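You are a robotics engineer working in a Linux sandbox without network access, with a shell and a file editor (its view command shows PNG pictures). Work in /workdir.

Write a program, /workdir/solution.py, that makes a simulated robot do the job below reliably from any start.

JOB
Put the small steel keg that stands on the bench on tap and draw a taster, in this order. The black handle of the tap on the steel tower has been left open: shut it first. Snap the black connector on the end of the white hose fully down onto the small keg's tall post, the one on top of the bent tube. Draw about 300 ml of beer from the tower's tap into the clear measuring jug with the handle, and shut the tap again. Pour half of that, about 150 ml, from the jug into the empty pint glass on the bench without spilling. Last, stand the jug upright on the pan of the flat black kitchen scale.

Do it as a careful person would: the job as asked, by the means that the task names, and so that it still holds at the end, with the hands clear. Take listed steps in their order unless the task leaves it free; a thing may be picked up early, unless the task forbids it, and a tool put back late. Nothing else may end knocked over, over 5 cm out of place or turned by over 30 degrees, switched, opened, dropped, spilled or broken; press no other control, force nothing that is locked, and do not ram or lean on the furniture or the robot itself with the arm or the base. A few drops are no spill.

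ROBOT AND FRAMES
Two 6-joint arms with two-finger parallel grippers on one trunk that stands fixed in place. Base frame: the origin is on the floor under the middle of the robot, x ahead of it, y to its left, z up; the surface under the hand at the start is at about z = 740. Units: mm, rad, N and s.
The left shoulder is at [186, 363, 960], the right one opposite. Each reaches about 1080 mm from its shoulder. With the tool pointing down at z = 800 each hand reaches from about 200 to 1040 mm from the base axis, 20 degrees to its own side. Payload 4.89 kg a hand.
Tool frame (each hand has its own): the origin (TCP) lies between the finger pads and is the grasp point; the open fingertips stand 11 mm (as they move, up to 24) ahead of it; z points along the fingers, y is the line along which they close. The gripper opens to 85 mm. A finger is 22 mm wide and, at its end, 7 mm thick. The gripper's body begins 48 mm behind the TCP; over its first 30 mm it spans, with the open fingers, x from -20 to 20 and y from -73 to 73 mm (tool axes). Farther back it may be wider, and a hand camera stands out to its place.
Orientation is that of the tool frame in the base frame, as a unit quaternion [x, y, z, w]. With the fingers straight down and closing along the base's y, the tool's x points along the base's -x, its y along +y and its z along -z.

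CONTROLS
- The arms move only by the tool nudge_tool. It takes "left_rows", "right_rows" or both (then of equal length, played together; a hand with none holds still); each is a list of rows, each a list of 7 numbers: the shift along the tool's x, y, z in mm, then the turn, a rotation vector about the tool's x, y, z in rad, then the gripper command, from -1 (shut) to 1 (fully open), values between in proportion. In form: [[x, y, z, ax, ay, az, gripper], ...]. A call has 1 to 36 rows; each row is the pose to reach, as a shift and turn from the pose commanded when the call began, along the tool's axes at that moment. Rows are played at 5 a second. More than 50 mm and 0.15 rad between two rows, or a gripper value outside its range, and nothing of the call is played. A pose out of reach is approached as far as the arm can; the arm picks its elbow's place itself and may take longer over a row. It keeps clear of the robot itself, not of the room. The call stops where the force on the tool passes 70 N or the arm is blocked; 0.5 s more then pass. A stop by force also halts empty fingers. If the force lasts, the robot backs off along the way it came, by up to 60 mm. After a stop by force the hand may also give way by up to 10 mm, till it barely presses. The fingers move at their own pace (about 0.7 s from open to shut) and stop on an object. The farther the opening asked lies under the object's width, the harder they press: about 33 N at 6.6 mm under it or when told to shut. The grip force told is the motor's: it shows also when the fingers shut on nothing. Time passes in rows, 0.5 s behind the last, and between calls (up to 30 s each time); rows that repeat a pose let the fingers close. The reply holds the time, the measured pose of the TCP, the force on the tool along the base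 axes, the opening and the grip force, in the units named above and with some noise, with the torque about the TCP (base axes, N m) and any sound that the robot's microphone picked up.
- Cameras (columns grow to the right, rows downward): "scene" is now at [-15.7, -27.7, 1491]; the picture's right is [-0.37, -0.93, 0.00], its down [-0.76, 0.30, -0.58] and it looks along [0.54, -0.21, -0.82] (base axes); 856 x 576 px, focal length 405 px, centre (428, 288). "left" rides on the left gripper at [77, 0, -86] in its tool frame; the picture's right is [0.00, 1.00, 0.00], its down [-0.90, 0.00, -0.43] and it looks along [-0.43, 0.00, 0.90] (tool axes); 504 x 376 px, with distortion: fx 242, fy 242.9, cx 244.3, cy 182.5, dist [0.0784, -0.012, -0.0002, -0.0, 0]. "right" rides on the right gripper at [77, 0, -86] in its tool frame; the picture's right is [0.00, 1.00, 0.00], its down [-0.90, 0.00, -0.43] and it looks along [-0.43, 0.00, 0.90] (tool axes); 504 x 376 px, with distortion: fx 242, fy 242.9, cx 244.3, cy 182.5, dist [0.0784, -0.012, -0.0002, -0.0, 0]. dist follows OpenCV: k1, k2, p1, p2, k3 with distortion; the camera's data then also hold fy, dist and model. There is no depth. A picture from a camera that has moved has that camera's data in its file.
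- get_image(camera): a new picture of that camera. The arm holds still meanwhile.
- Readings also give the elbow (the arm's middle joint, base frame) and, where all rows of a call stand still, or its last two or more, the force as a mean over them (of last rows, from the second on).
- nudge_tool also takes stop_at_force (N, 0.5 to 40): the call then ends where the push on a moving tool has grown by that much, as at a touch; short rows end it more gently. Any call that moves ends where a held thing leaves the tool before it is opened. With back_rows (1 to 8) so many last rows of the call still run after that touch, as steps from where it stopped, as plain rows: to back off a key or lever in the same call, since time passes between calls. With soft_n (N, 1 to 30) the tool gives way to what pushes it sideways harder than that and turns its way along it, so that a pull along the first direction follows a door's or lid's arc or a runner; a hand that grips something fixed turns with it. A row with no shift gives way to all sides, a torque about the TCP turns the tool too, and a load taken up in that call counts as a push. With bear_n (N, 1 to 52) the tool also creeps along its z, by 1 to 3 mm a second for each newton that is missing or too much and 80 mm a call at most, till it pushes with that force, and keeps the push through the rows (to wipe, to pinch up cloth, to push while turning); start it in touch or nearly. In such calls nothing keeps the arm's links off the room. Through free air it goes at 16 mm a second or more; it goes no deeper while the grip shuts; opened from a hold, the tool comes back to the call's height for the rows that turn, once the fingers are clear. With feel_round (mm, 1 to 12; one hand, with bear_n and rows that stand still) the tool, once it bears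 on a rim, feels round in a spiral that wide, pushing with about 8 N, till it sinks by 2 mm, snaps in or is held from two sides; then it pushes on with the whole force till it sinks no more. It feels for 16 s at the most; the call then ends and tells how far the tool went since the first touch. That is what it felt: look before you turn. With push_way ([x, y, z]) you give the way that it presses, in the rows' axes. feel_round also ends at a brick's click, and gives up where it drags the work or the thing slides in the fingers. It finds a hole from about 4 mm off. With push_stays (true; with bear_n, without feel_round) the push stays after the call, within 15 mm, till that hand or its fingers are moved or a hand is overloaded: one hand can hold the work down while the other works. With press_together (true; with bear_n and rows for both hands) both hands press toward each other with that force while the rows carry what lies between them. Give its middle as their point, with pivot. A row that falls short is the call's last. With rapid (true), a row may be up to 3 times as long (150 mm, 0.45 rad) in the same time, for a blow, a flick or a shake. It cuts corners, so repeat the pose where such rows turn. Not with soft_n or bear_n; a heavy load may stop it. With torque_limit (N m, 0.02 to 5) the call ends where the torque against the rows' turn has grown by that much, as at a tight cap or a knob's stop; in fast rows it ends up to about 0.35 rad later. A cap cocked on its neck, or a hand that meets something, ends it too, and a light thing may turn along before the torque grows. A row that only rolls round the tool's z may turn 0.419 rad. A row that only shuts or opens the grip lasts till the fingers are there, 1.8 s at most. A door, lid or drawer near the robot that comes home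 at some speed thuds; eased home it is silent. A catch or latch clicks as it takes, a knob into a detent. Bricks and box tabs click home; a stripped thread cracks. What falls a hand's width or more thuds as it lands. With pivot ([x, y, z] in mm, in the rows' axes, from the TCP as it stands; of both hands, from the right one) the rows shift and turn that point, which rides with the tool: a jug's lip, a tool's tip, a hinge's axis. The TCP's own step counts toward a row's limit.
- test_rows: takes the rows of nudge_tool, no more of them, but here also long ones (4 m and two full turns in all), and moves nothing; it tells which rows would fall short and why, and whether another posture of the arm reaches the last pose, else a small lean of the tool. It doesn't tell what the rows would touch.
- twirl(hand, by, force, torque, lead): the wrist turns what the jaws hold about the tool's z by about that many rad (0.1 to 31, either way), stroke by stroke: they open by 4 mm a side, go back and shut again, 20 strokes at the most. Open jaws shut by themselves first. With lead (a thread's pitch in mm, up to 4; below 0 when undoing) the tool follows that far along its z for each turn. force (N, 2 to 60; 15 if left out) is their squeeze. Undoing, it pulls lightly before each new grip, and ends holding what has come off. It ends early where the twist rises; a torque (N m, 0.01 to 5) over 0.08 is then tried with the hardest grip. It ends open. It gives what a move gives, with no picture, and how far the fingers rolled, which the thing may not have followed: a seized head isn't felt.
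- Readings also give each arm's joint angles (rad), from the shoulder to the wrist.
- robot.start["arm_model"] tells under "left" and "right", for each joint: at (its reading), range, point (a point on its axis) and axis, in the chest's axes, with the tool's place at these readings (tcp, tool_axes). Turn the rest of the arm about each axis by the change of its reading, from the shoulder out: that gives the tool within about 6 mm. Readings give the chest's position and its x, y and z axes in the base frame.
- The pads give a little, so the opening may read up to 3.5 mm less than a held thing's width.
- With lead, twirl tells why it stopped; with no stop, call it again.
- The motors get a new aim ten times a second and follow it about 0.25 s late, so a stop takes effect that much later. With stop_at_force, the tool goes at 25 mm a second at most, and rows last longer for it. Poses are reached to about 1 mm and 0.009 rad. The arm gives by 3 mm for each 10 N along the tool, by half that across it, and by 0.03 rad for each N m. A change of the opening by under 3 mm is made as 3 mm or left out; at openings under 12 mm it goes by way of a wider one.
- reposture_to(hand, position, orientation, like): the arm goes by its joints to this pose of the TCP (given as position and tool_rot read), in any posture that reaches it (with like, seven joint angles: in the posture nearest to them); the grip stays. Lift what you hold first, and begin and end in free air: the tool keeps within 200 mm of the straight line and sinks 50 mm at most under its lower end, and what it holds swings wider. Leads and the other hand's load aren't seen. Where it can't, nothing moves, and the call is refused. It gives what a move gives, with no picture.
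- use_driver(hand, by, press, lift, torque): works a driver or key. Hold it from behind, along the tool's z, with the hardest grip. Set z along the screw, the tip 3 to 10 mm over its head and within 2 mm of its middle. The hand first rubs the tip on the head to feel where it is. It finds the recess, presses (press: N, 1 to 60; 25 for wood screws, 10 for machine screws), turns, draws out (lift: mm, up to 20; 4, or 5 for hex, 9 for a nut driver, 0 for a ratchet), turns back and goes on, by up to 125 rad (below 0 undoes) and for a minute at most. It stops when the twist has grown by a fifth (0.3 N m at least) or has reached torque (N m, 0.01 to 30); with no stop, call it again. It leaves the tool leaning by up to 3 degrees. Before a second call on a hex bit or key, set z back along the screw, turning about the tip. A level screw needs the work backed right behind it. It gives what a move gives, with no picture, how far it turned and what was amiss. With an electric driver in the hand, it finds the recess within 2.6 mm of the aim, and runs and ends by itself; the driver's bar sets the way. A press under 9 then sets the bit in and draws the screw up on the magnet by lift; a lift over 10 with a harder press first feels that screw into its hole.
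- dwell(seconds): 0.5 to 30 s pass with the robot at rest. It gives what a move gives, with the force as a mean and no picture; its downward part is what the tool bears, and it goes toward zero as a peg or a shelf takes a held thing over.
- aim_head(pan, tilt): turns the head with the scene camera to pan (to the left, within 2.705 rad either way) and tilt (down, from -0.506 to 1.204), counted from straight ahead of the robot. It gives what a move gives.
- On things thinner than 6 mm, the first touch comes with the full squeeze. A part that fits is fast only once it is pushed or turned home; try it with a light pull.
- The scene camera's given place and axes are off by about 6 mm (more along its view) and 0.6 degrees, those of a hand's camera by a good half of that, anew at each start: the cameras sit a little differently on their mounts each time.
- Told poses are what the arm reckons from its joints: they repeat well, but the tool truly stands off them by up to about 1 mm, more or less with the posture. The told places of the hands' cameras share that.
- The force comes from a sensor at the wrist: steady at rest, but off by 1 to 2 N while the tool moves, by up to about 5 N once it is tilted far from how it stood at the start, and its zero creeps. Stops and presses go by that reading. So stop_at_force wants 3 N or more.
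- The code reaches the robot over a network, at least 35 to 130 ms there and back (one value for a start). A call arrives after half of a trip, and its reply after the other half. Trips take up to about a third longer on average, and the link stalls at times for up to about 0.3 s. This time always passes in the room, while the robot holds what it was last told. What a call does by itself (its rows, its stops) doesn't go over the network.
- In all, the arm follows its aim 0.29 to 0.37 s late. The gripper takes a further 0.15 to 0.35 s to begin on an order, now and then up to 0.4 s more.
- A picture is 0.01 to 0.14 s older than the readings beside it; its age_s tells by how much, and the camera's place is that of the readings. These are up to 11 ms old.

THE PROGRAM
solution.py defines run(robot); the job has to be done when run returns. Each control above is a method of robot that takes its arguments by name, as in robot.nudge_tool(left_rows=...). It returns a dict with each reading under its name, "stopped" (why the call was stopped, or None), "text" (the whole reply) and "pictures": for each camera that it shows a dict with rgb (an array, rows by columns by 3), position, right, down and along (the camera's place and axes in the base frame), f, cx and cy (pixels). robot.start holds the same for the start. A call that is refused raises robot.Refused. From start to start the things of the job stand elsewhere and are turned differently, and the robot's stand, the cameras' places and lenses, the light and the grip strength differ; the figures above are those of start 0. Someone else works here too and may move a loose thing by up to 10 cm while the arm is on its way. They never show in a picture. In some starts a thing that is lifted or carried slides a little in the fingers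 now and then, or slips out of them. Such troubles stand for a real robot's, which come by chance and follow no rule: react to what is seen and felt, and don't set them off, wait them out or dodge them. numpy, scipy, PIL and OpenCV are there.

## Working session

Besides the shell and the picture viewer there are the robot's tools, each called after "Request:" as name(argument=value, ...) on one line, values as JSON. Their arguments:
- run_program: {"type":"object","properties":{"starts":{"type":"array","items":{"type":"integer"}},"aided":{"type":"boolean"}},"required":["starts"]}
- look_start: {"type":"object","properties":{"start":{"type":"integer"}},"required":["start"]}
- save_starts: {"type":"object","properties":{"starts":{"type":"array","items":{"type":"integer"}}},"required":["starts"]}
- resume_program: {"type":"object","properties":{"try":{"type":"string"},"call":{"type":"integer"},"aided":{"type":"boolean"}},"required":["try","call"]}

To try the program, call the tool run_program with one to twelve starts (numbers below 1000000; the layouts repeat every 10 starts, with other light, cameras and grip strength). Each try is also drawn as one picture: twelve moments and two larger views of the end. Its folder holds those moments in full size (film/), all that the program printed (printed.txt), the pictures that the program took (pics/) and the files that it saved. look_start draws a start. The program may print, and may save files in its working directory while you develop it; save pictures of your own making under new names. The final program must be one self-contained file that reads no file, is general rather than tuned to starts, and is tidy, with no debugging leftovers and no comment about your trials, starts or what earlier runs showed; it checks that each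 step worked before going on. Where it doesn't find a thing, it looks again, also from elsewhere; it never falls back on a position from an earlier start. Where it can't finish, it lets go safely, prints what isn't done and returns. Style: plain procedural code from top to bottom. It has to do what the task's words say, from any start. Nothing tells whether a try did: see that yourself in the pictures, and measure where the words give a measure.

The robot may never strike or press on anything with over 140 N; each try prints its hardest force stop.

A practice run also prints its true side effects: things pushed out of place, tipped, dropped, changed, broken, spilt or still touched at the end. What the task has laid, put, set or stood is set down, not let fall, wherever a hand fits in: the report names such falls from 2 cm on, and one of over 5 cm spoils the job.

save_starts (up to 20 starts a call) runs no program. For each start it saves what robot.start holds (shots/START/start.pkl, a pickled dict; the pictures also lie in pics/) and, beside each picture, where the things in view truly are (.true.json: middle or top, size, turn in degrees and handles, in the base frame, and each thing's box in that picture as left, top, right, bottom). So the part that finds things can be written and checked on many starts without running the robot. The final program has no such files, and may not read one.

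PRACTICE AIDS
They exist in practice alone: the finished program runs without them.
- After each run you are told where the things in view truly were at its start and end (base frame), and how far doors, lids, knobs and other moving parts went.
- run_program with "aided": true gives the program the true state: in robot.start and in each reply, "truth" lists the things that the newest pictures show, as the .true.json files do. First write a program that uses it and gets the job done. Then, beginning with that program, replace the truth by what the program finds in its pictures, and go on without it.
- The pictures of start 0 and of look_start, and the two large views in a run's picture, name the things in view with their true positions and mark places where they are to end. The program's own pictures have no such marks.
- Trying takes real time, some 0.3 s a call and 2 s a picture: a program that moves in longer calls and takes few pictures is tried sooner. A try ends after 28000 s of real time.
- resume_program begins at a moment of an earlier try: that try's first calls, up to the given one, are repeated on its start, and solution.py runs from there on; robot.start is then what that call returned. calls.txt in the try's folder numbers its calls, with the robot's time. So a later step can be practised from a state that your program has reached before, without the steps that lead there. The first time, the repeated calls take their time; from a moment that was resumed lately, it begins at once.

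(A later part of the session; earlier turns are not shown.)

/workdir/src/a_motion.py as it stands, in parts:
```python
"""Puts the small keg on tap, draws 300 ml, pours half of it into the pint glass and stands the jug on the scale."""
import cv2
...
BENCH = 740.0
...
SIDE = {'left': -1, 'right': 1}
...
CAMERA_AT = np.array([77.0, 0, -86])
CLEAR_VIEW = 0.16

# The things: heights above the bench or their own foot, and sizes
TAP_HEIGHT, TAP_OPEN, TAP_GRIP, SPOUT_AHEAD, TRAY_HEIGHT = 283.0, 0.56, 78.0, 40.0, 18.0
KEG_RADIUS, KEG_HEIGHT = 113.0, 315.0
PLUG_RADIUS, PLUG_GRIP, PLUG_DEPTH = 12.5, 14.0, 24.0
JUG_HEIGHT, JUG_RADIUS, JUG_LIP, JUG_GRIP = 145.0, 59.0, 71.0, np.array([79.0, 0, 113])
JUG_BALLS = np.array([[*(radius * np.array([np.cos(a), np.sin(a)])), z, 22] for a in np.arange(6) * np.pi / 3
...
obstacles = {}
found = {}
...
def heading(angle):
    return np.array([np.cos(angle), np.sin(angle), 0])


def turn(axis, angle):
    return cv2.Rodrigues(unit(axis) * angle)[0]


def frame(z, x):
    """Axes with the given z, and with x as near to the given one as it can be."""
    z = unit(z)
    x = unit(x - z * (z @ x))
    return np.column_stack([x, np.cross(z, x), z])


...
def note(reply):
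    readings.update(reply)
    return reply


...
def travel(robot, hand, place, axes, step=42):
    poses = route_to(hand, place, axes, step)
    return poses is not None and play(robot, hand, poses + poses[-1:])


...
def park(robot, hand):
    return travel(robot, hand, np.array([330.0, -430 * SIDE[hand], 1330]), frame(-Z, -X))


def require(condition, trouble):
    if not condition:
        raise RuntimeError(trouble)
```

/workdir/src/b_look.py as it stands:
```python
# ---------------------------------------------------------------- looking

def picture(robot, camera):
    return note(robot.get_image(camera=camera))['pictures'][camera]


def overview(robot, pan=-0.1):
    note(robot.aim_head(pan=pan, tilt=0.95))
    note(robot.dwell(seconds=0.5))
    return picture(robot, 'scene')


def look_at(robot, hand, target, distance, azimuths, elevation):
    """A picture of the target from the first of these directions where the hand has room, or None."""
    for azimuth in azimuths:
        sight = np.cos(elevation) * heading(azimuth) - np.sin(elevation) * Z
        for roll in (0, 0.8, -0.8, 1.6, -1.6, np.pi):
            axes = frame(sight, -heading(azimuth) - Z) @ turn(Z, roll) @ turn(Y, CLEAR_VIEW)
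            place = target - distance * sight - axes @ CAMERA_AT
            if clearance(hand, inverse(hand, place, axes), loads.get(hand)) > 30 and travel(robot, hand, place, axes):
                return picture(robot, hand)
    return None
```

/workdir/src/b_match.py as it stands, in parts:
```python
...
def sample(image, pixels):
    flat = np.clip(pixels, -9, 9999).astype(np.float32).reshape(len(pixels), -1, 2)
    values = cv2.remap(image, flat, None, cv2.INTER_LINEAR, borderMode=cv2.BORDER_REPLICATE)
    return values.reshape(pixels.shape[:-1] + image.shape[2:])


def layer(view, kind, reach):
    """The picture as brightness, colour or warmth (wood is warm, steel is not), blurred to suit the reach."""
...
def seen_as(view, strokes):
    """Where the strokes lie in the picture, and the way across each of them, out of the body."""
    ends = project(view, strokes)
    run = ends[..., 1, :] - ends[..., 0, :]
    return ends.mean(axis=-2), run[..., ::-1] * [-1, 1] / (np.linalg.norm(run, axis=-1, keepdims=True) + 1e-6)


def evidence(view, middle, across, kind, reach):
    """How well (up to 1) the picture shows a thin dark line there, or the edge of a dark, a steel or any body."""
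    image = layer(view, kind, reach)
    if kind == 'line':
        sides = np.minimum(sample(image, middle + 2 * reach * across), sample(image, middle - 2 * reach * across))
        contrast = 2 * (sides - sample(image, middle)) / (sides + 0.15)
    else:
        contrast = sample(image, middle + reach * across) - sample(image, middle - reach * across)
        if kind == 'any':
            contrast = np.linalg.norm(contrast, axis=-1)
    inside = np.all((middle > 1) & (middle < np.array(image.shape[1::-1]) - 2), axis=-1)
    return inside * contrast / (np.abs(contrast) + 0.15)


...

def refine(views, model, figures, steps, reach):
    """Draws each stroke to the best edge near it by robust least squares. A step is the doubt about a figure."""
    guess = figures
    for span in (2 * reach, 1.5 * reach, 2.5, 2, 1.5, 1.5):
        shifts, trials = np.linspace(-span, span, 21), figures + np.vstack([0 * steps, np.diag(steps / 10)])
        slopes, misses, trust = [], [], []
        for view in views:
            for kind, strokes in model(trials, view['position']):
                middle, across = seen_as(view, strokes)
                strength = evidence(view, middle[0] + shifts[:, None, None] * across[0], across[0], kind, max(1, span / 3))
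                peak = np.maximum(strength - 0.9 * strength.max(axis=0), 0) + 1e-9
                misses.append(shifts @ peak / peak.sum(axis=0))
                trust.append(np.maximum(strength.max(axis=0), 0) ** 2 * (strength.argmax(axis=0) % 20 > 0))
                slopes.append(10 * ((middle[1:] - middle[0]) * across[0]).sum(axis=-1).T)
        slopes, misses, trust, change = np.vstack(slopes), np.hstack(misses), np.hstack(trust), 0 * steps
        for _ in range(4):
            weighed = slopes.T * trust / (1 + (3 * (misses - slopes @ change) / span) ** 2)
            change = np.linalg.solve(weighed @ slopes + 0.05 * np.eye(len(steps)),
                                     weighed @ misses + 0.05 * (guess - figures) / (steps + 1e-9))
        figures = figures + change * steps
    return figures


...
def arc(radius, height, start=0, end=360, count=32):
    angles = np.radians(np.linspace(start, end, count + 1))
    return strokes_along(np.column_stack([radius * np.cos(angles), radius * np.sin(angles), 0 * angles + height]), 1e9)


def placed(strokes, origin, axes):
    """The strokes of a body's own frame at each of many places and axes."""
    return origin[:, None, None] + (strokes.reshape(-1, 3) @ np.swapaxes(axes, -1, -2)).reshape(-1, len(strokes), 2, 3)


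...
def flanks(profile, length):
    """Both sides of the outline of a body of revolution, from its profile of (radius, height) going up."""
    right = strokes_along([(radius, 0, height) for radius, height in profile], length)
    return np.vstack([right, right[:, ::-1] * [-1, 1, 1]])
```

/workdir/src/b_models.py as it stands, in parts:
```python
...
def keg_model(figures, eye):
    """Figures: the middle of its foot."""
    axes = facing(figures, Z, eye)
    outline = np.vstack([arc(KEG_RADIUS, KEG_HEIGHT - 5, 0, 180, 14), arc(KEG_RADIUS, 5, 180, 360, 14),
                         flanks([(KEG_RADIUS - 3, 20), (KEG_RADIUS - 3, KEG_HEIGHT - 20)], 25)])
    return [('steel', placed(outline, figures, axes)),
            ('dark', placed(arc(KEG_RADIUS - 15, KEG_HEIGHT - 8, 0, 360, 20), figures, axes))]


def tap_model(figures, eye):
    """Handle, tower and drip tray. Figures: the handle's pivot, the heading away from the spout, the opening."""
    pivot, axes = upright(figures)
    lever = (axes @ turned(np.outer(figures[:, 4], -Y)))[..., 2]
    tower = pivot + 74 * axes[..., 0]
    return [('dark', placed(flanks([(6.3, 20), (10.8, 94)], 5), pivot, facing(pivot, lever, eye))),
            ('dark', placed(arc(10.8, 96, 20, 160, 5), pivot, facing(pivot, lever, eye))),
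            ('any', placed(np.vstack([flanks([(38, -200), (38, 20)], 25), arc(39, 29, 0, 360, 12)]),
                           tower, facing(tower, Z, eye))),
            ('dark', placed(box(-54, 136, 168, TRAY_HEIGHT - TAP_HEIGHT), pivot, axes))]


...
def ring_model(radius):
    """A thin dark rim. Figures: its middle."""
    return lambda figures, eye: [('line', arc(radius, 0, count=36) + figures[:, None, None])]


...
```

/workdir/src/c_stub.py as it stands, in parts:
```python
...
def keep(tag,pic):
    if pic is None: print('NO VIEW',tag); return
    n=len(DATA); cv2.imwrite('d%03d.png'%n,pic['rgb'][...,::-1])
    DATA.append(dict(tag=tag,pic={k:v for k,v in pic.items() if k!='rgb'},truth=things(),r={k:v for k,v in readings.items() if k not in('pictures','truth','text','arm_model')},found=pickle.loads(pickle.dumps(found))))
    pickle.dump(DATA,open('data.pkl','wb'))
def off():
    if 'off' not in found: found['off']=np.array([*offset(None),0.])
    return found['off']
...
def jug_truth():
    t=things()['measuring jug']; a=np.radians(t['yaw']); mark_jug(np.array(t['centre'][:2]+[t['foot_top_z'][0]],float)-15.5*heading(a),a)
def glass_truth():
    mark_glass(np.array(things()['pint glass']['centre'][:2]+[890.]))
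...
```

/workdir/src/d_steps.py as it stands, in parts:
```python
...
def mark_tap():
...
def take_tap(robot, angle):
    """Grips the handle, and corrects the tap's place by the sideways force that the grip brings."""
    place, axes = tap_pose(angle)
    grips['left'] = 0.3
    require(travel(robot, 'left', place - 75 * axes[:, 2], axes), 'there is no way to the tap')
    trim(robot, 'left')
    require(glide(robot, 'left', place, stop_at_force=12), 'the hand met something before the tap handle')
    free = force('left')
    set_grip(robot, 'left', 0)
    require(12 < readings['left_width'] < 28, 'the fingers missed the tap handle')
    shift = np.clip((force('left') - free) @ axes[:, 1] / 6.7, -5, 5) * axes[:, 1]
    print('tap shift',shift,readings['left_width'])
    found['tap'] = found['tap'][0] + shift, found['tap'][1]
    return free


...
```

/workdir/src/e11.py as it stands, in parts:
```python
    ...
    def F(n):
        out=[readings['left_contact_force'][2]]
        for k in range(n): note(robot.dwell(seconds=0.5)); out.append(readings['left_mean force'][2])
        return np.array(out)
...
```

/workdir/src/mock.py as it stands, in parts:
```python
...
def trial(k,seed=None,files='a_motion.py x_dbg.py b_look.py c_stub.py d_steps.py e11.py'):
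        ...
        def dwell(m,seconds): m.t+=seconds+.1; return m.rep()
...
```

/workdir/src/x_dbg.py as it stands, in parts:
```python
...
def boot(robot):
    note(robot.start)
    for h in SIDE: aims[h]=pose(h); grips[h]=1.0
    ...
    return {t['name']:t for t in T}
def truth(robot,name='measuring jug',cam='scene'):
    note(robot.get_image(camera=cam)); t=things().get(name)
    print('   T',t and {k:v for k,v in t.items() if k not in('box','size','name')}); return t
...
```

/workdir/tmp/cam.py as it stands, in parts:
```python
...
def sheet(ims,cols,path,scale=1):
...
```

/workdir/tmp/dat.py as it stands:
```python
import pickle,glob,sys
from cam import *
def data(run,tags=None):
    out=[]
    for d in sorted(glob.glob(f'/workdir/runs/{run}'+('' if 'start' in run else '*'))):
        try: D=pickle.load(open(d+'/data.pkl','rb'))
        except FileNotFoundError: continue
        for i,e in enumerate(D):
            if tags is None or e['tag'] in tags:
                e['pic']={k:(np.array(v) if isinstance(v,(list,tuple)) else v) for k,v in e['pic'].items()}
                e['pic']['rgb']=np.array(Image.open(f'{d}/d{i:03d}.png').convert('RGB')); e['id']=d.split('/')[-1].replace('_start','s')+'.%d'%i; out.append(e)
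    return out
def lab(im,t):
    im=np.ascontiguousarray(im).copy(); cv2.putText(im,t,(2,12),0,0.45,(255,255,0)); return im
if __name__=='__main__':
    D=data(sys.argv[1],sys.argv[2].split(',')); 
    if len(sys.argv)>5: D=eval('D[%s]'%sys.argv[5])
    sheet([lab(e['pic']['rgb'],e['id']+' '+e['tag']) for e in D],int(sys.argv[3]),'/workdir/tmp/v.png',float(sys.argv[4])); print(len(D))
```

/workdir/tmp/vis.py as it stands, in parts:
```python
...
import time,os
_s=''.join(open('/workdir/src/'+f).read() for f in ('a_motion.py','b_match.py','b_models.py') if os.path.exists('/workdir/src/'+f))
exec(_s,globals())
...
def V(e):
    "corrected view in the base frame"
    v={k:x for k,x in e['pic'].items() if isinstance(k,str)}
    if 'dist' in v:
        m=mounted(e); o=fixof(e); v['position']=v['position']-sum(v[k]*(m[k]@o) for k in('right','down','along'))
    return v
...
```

View /workdir/tmp/v.png

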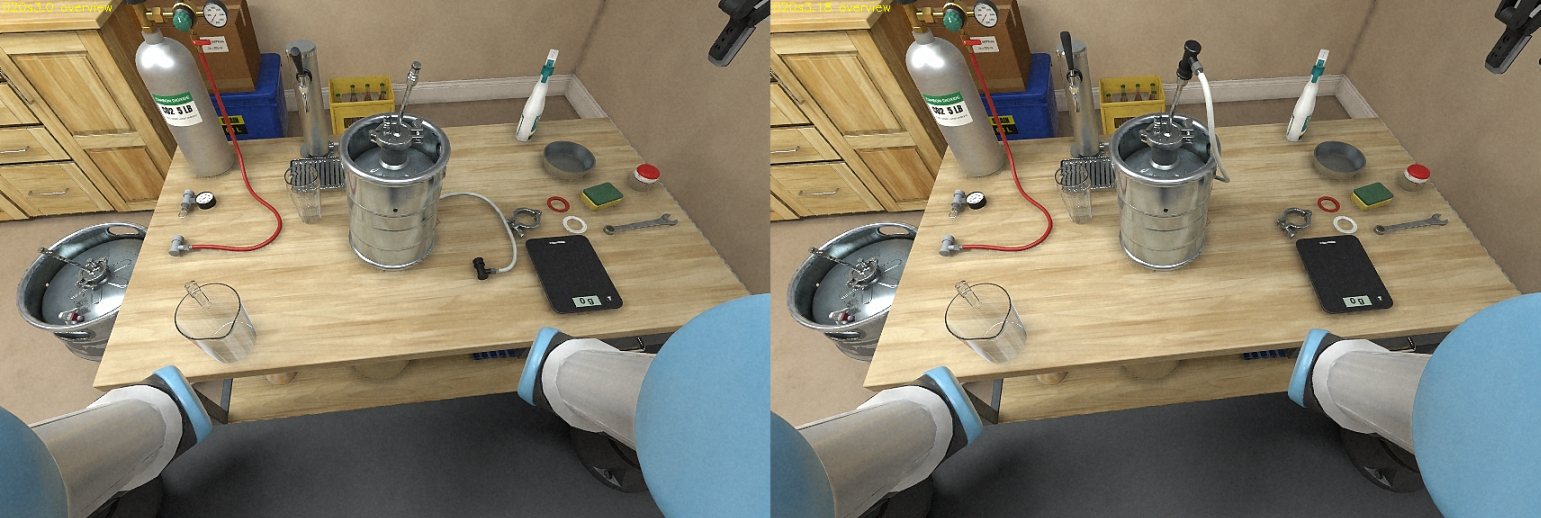

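```bash
cd /workdir/tmp; python3 - <<'E'
from dat import *
D=data('021_start21',['parkL','parkR','postfar','post','plug','plugnear','plughand','seated'])
sheet([lab(e['pic']['rgb'],e['id']+' '+e['tag']) for e in D],4,'v.png',0.85)
E
```

```text
(no output)
```

View /workdir/tmp/v.png

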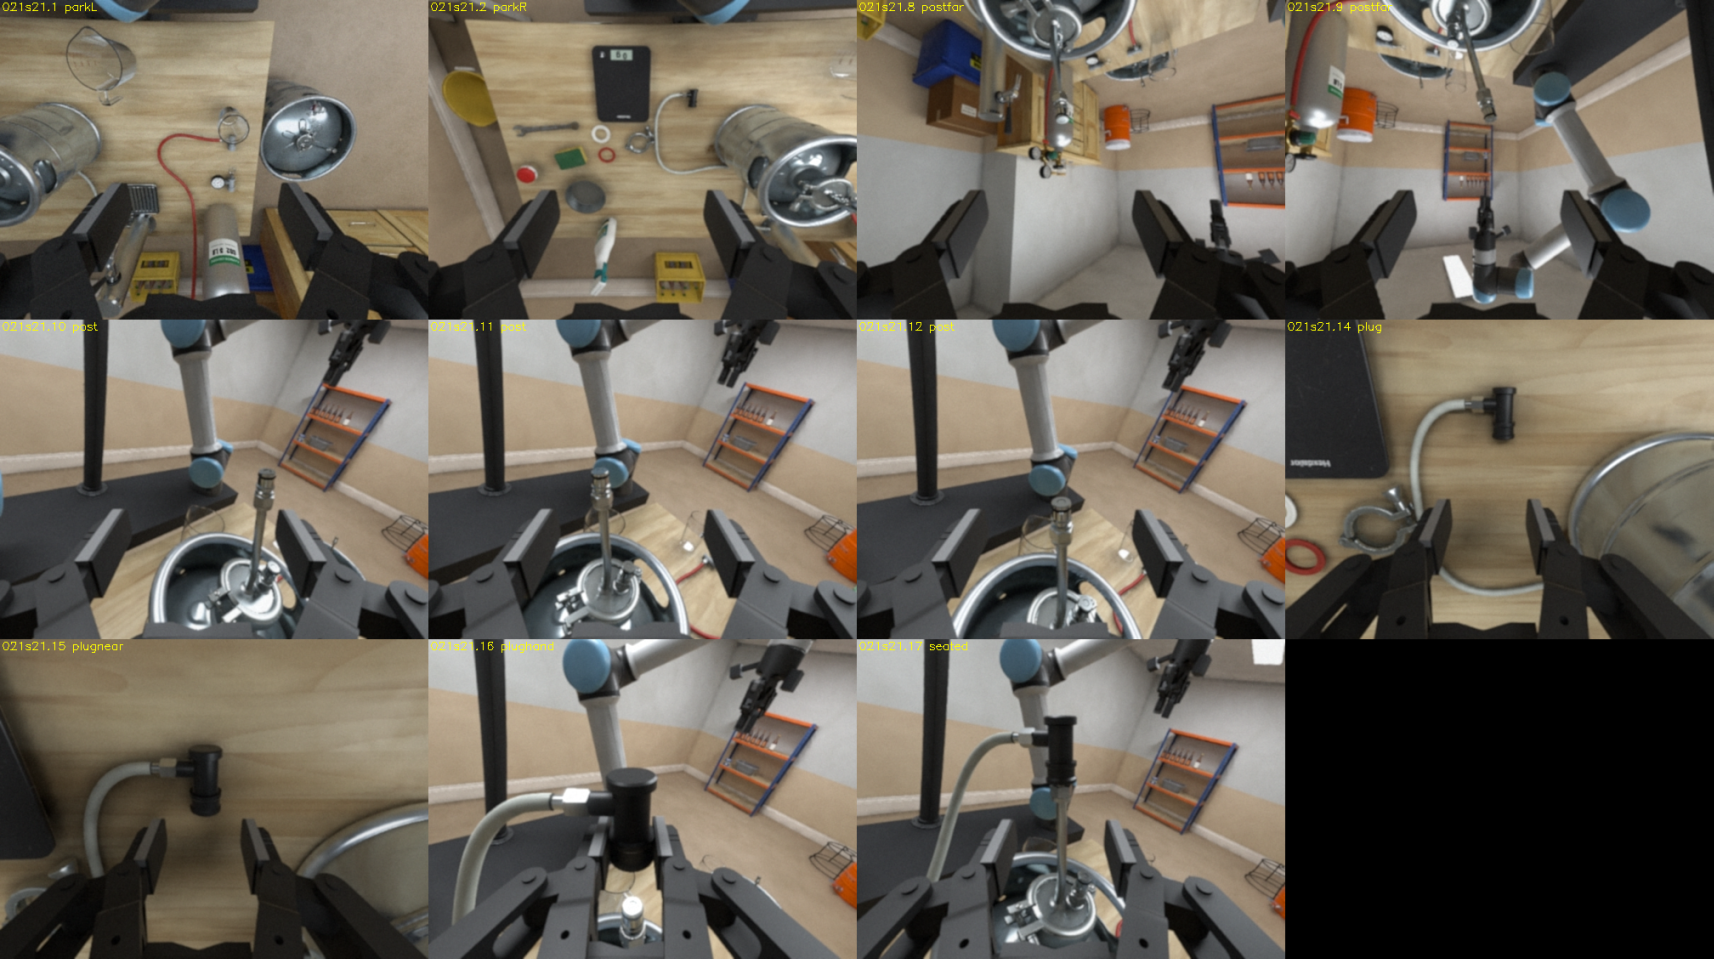

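```bash
cd /workdir/src; python3 - <<'E'
import re
s=open('b_match.py').read()
old=s[s.index("def evidence("):s.index("def refine(")]
new='''def in_sight(view, pixels):
    """Whether the pixels lie in the picture and not behind the fingers."""
    inside = np.all((pixels > 1) & (pixels < np.array(view['rgb'].shape[1::-1]) - 2), axis=-1)
    if 'opening' in view:
        inside &= (pixels[..., 1] < FINGER_ROW) | (np.abs(pixels[..., 0] - view['cx']) < 0.75 * view['opening'])
    return inside


def evidence(view, middle, across, kind, reach):
    """How well (up to 1) the picture shows a thin dark line there, or the edge of a dark, a steel or any body."""
    image = layer(view, kind, reach)
    if kind == 'line':
        sides = np.minimum(sample(image, middle + 2 * reach * across), sample(image, middle - 2 * reach * across))
        contrast = 2 * (sides - sample(image, middle)) / (sides + 0.15)
    else:
        contrast = sample(image, middle + reach * across) - sample(image, middle - reach * across)
        if kind == 'any':
            contrast = np.linalg.norm(contrast, axis=-1)
    return in_sight(view, middle) * contrast / (np.abs(contrast) + 0.15)


def score(views, model, figures, reach):
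    """The mean evidence for each row of figures. A stroke out of sight counts as half a stroke without any."""
    total = count = 0
    for view in views:
        for kind, strokes in model(figures, view['position']):
            middle, across = seen_as(view, strokes)
            total = total + evidence(view, middle, across, kind, reach).sum(axis=1)
            count = count + (0.5 + 0.5 * in_sight(view, middle)).sum(axis=1)
    return total / count


'''
s=s.replace(old,new)
open('b_match.py','w').write(s)
s=open('a_motion.py').read()
s=s.replace("CLEAR_VIEW = 0.16\n","CLEAR_VIEW, FINGER_ROW = 0.16, 212\n").replace("113.0, 315.0","113.0, 297.0").replace("145.0, 59.0, 71.0","145.0, 58.5, 71.0")
open('a_motion.py','w').write(s)
s=open('b_models.py').read()
old=s[s.index("    outline = np.vstack([arc(KEG_RADIUS"):s.index("def tap_model")]
new='''    outline = np.vstack([arc(110, KEG_HEIGHT, 0, 180, 14), arc(KEG_RADIUS, 3, 180, 360, 14),
                         flanks([(106, 30), (106, KEG_HEIGHT - 30)], 25)])
    return [('steel', placed(outline, figures, axes)), ('dark', placed(arc(100, KEG_HEIGHT, 0, 360, 20), figures, axes))]


'''
s=s.replace(old,new)
open('b_models.py','w').write(s)
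E
cd ../tmp; cat > t_wide.py <<'E'
from vis import *
def tops(views, model, guess, spans, steps, reach=2.0, rivals=5):
    steps=np.array(steps,float); counts=np.round(np.array(spans)/(steps+1e-9))
    cells=np.stack(np.meshgrid(*[np.arange(-n,n+1) for n in counts]),axis=-1).reshape(-1,len(steps))
    scores=np.hstack([score(views,model,guess+some*steps,reach) for some in np.array_split(cells,len(cells)//2000+1)])
    fits=[]
    while len(fits)<rivals and scores.max()>-1:
        cell=cells[scores.argmax()]; scores[np.abs(cells-cell).max(axis=1)<=2]=-1
        fits.append(refine(views,model,guess+cell*steps,steps,reach))
    return np.array(fits),score(views,model,np.array(fits),1.0)
def jugtrue(e):
    t=e['truth'].get('measuring jug')
    if t is None: return None
    a=np.radians(t['yaw']); return np.array([*(np.array(t['centre'][:2])-15.5*heading(a)[:2]),t['foot_top_z'][0],a])
def report(name,F,S,true,tol=45):
    d=np.linalg.norm(F[:,:2]-true[:2],axis=1); ok=d<tol
    t=S[ok].max() if ok.any() else -1; f=S[~ok].max() if (~ok).any() else -1
    return '%s %.2f/%.2f#%s %s%s'%(name,t,f,np.argmax(ok) if ok.any() else '-',(F[ok][S[ok].argmax()]-true)[:2].round().astype(int) if ok.any() else '',' BAD' if f>t else '')
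if __name__=='__main__':
  for e in data('02[01]',['overview']):
    if not e['id'].endswith('.0'): continue
    v=V(e); o=np.array([*(np.array(e['truth']['tap handle']['pivot'][:2])-[820,150]),0]); out=[e['id']]; t=time.time()
    out.append(report('keg',*tops([v],keg_model,[620,-100,BENCH],[400,700,0],[12,12,0],3),o+[508,-45,BENCH]))
    out.append(report('scale',*tops([v],scale_model,[620,-100,758,0],[400,700,0,3.1],[16,16,0,0.2],4),np.array([*(o+[340,-470,758]),0])))
    out.append(report('jug',*tops([v],ring_model(58.5),[620,-100,885],[400,700,0],[4,4,0],1.5),jugtrue(e)[:3]))
    out.append(report('glass',*tops([v],ring_model(42),[620,-100,890],[400,700,0],[4,4,0],1.5),np.array(e['truth']['pint glass']['centre'])))
    print(' | '.join(out),'%.0fs'%(time.time()-t),flush=True)
E
python3 t_wide.py
```

```text
020s3.0 | keg 0.25/0.16#0 [-21  10] | scale 0.60/-1.00#0 [-7 18] | jug 0.62/0.10#0 [-10  -1] | glass -1.00/0.16#-  BAD 5s
020s5.0 | keg 0.28/0.26#0 [ 6 -2] | scale 0.46/-1.00#0 [ 8 -9] | jug 0.52/0.06#0 [-3 -3] | glass 0.46/0.23#0 [-1 -2] 5s
021s10.0 | keg 0.26/0.25#0 [15 -5] | scale 0.36/0.16#0 [ 13 -17] | jug 0.05/0.17#2 [ 5 -3] BAD | glass 0.36/0.15#0 [18  0] 4s
021s21.0 | keg 0.27/0.27#0 [11  6] | scale 0.43/0.23#0 [13  4] | jug 0.49/0.08#0 [4 3] | glass -1.00/0.17#-  BAD 4s
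021s32.0 | keg 0.31/0.23#0 [11 -9] | scale 0.44/-1.00#0 [ 3 -6] | jug 0.35/0.13#0 [ 7 -6] | glass -1.00/0.24#-  BAD 4s
021s44.0 | keg 0.33/0.19#0 [-19  -9] | scale 0.36/0.27#0 [ -3 -10] | jug 0.32/0.08#0 [-16 -21] | glass -1.00/0.13#-  BAD 4s
021s56.0 | keg 0.29/0.27#0 [ 9 11] | scale 0.45/0.28#0 [11 14] | jug 0.68/0.07#0 [5 7] | glass 0.13/0.16#3 [ 5 10] BAD 4s
021s67.0 | keg 0.27/0.19#0 [ 8 -4] | scale 0.35/0.14#0 [  7 -14] | jug 0.18/0.13#0 [3 8] | glass 0.59/0.27#0 [7 3] 4s
021s78.0 | keg 0.28/0.20#0 [ 1 -8] | scale 0.47/-1.00#0 [ -2 -11] | jug 0.48/0.10#0 [-3 -9] | glass 0.29/0.36#0 [ -4 -10] BAD 4s
021s89.0 | keg 0.26/0.26#0 [  9 -10] | scale 0.39/0.22#0 [ 11 -17] | jug 0.46/0.10#0 [  4 -16] | glass -1.00/0.07#-  BAD 4s
```

```bash
cd /workdir/src; cat > e12.py <<'E'


SURVEY=((330,430,1330,0),(330,160,1360,0),(480,160,1360,0.35),(480,430,1360,0.35))
def run(robot):
    boot(robot); off()
    require(park(robot,'left') and park(robot,'right'),'park'); keep('overview',overview(robot))
    for hand in SIDE:
        for k,(x,y,z,t) in enumerate(SURVEY):
            print(hand,k,travel(robot,hand,np.array([x,-y*SIDE[hand],z],float),turn(Y,-t)@frame(-Z,-X)))
            note(robot.dwell(seconds=0.5)); keep(('parkL' if hand=='left' else 'parkR') if k==0 else 'survey',picture(robot,hand))
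        park(robot,hand)
    picture(robot,'scene')
    found['keg']=np.array([508,-45,BENCH])+off(); found['tap']=np.array([820,150,1023.])+off(),np.eye(3)
    obstacles['keg']=[(*found['keg'][:2],122,0,1065),(*found['keg'][:2],70,0,1220)]
    mark_tap(); jug_truth(); glass_truth()
    def look(tag,hand,*a):
        if look_at(robot,hand,*a) is None: print('no view',tag,a[2]); return
        note(robot.dwell(seconds=0.5)); keep(tag,picture(robot,hand))
    for az in (1.5,2.0,2.5): look('postfar','right',found['keg']+440*Z,240,[az,az-0.15,az+0.15,az-0.3],0.35)
    park(robot,'right')
    for az in (-1.5,-2.2): look('postleft','left',found['keg']+440*Z,240,[az,az-0.15,az+0.15,az+0.3],0.35)
    park(robot,'left')
E
./mk.sh a_motion.py x_dbg.py b_look.py c_stub.py d_steps.py e12.py; python3 - <<'E'
import mock
for k in (0,3,5,8): mock.trial(k,files='a_motion.py x_dbg.py b_look.py c_stub.py d_steps.py e12.py')
E
```

```text
0 None t70 calls23 pics20 cpu2 gap94 ('left', array([ 330.,  430., 1330.]), array([ 0.,  0., -1.])) left 0 True | left 1 True | left 2 True | left 3 True | right 0 True | right 1 True | right 2 True | right 3 True
3 None t77 calls25 pics20 cpu2 gap94 ('right', array([ 330., -430., 1330.]), array([-0., -0., -1.])) left 0 True | left 1 True | left 2 True | left 3 True | right 0 True | right 1 True | right 2 True | right 3 True
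5 None t68 calls23 pics20 cpu2 gap94 ('right', array([ 330., -430., 1330.]), array([ 0.,  0., -1.])) left 0 True | left 1 True | left 2 True | left 3 True | right 0 True | right 1 True | right 2 True | right 3 True
8 None t77 calls25 pics20 cpu2 gap94 ('right', array([ 330., -430., 1330.]), array([-0., -0., -1.])) left 0 True | left 1 True | left 2 True | left 3 True | right 0 True | right 1 True | right 2 True | right 3 True
```

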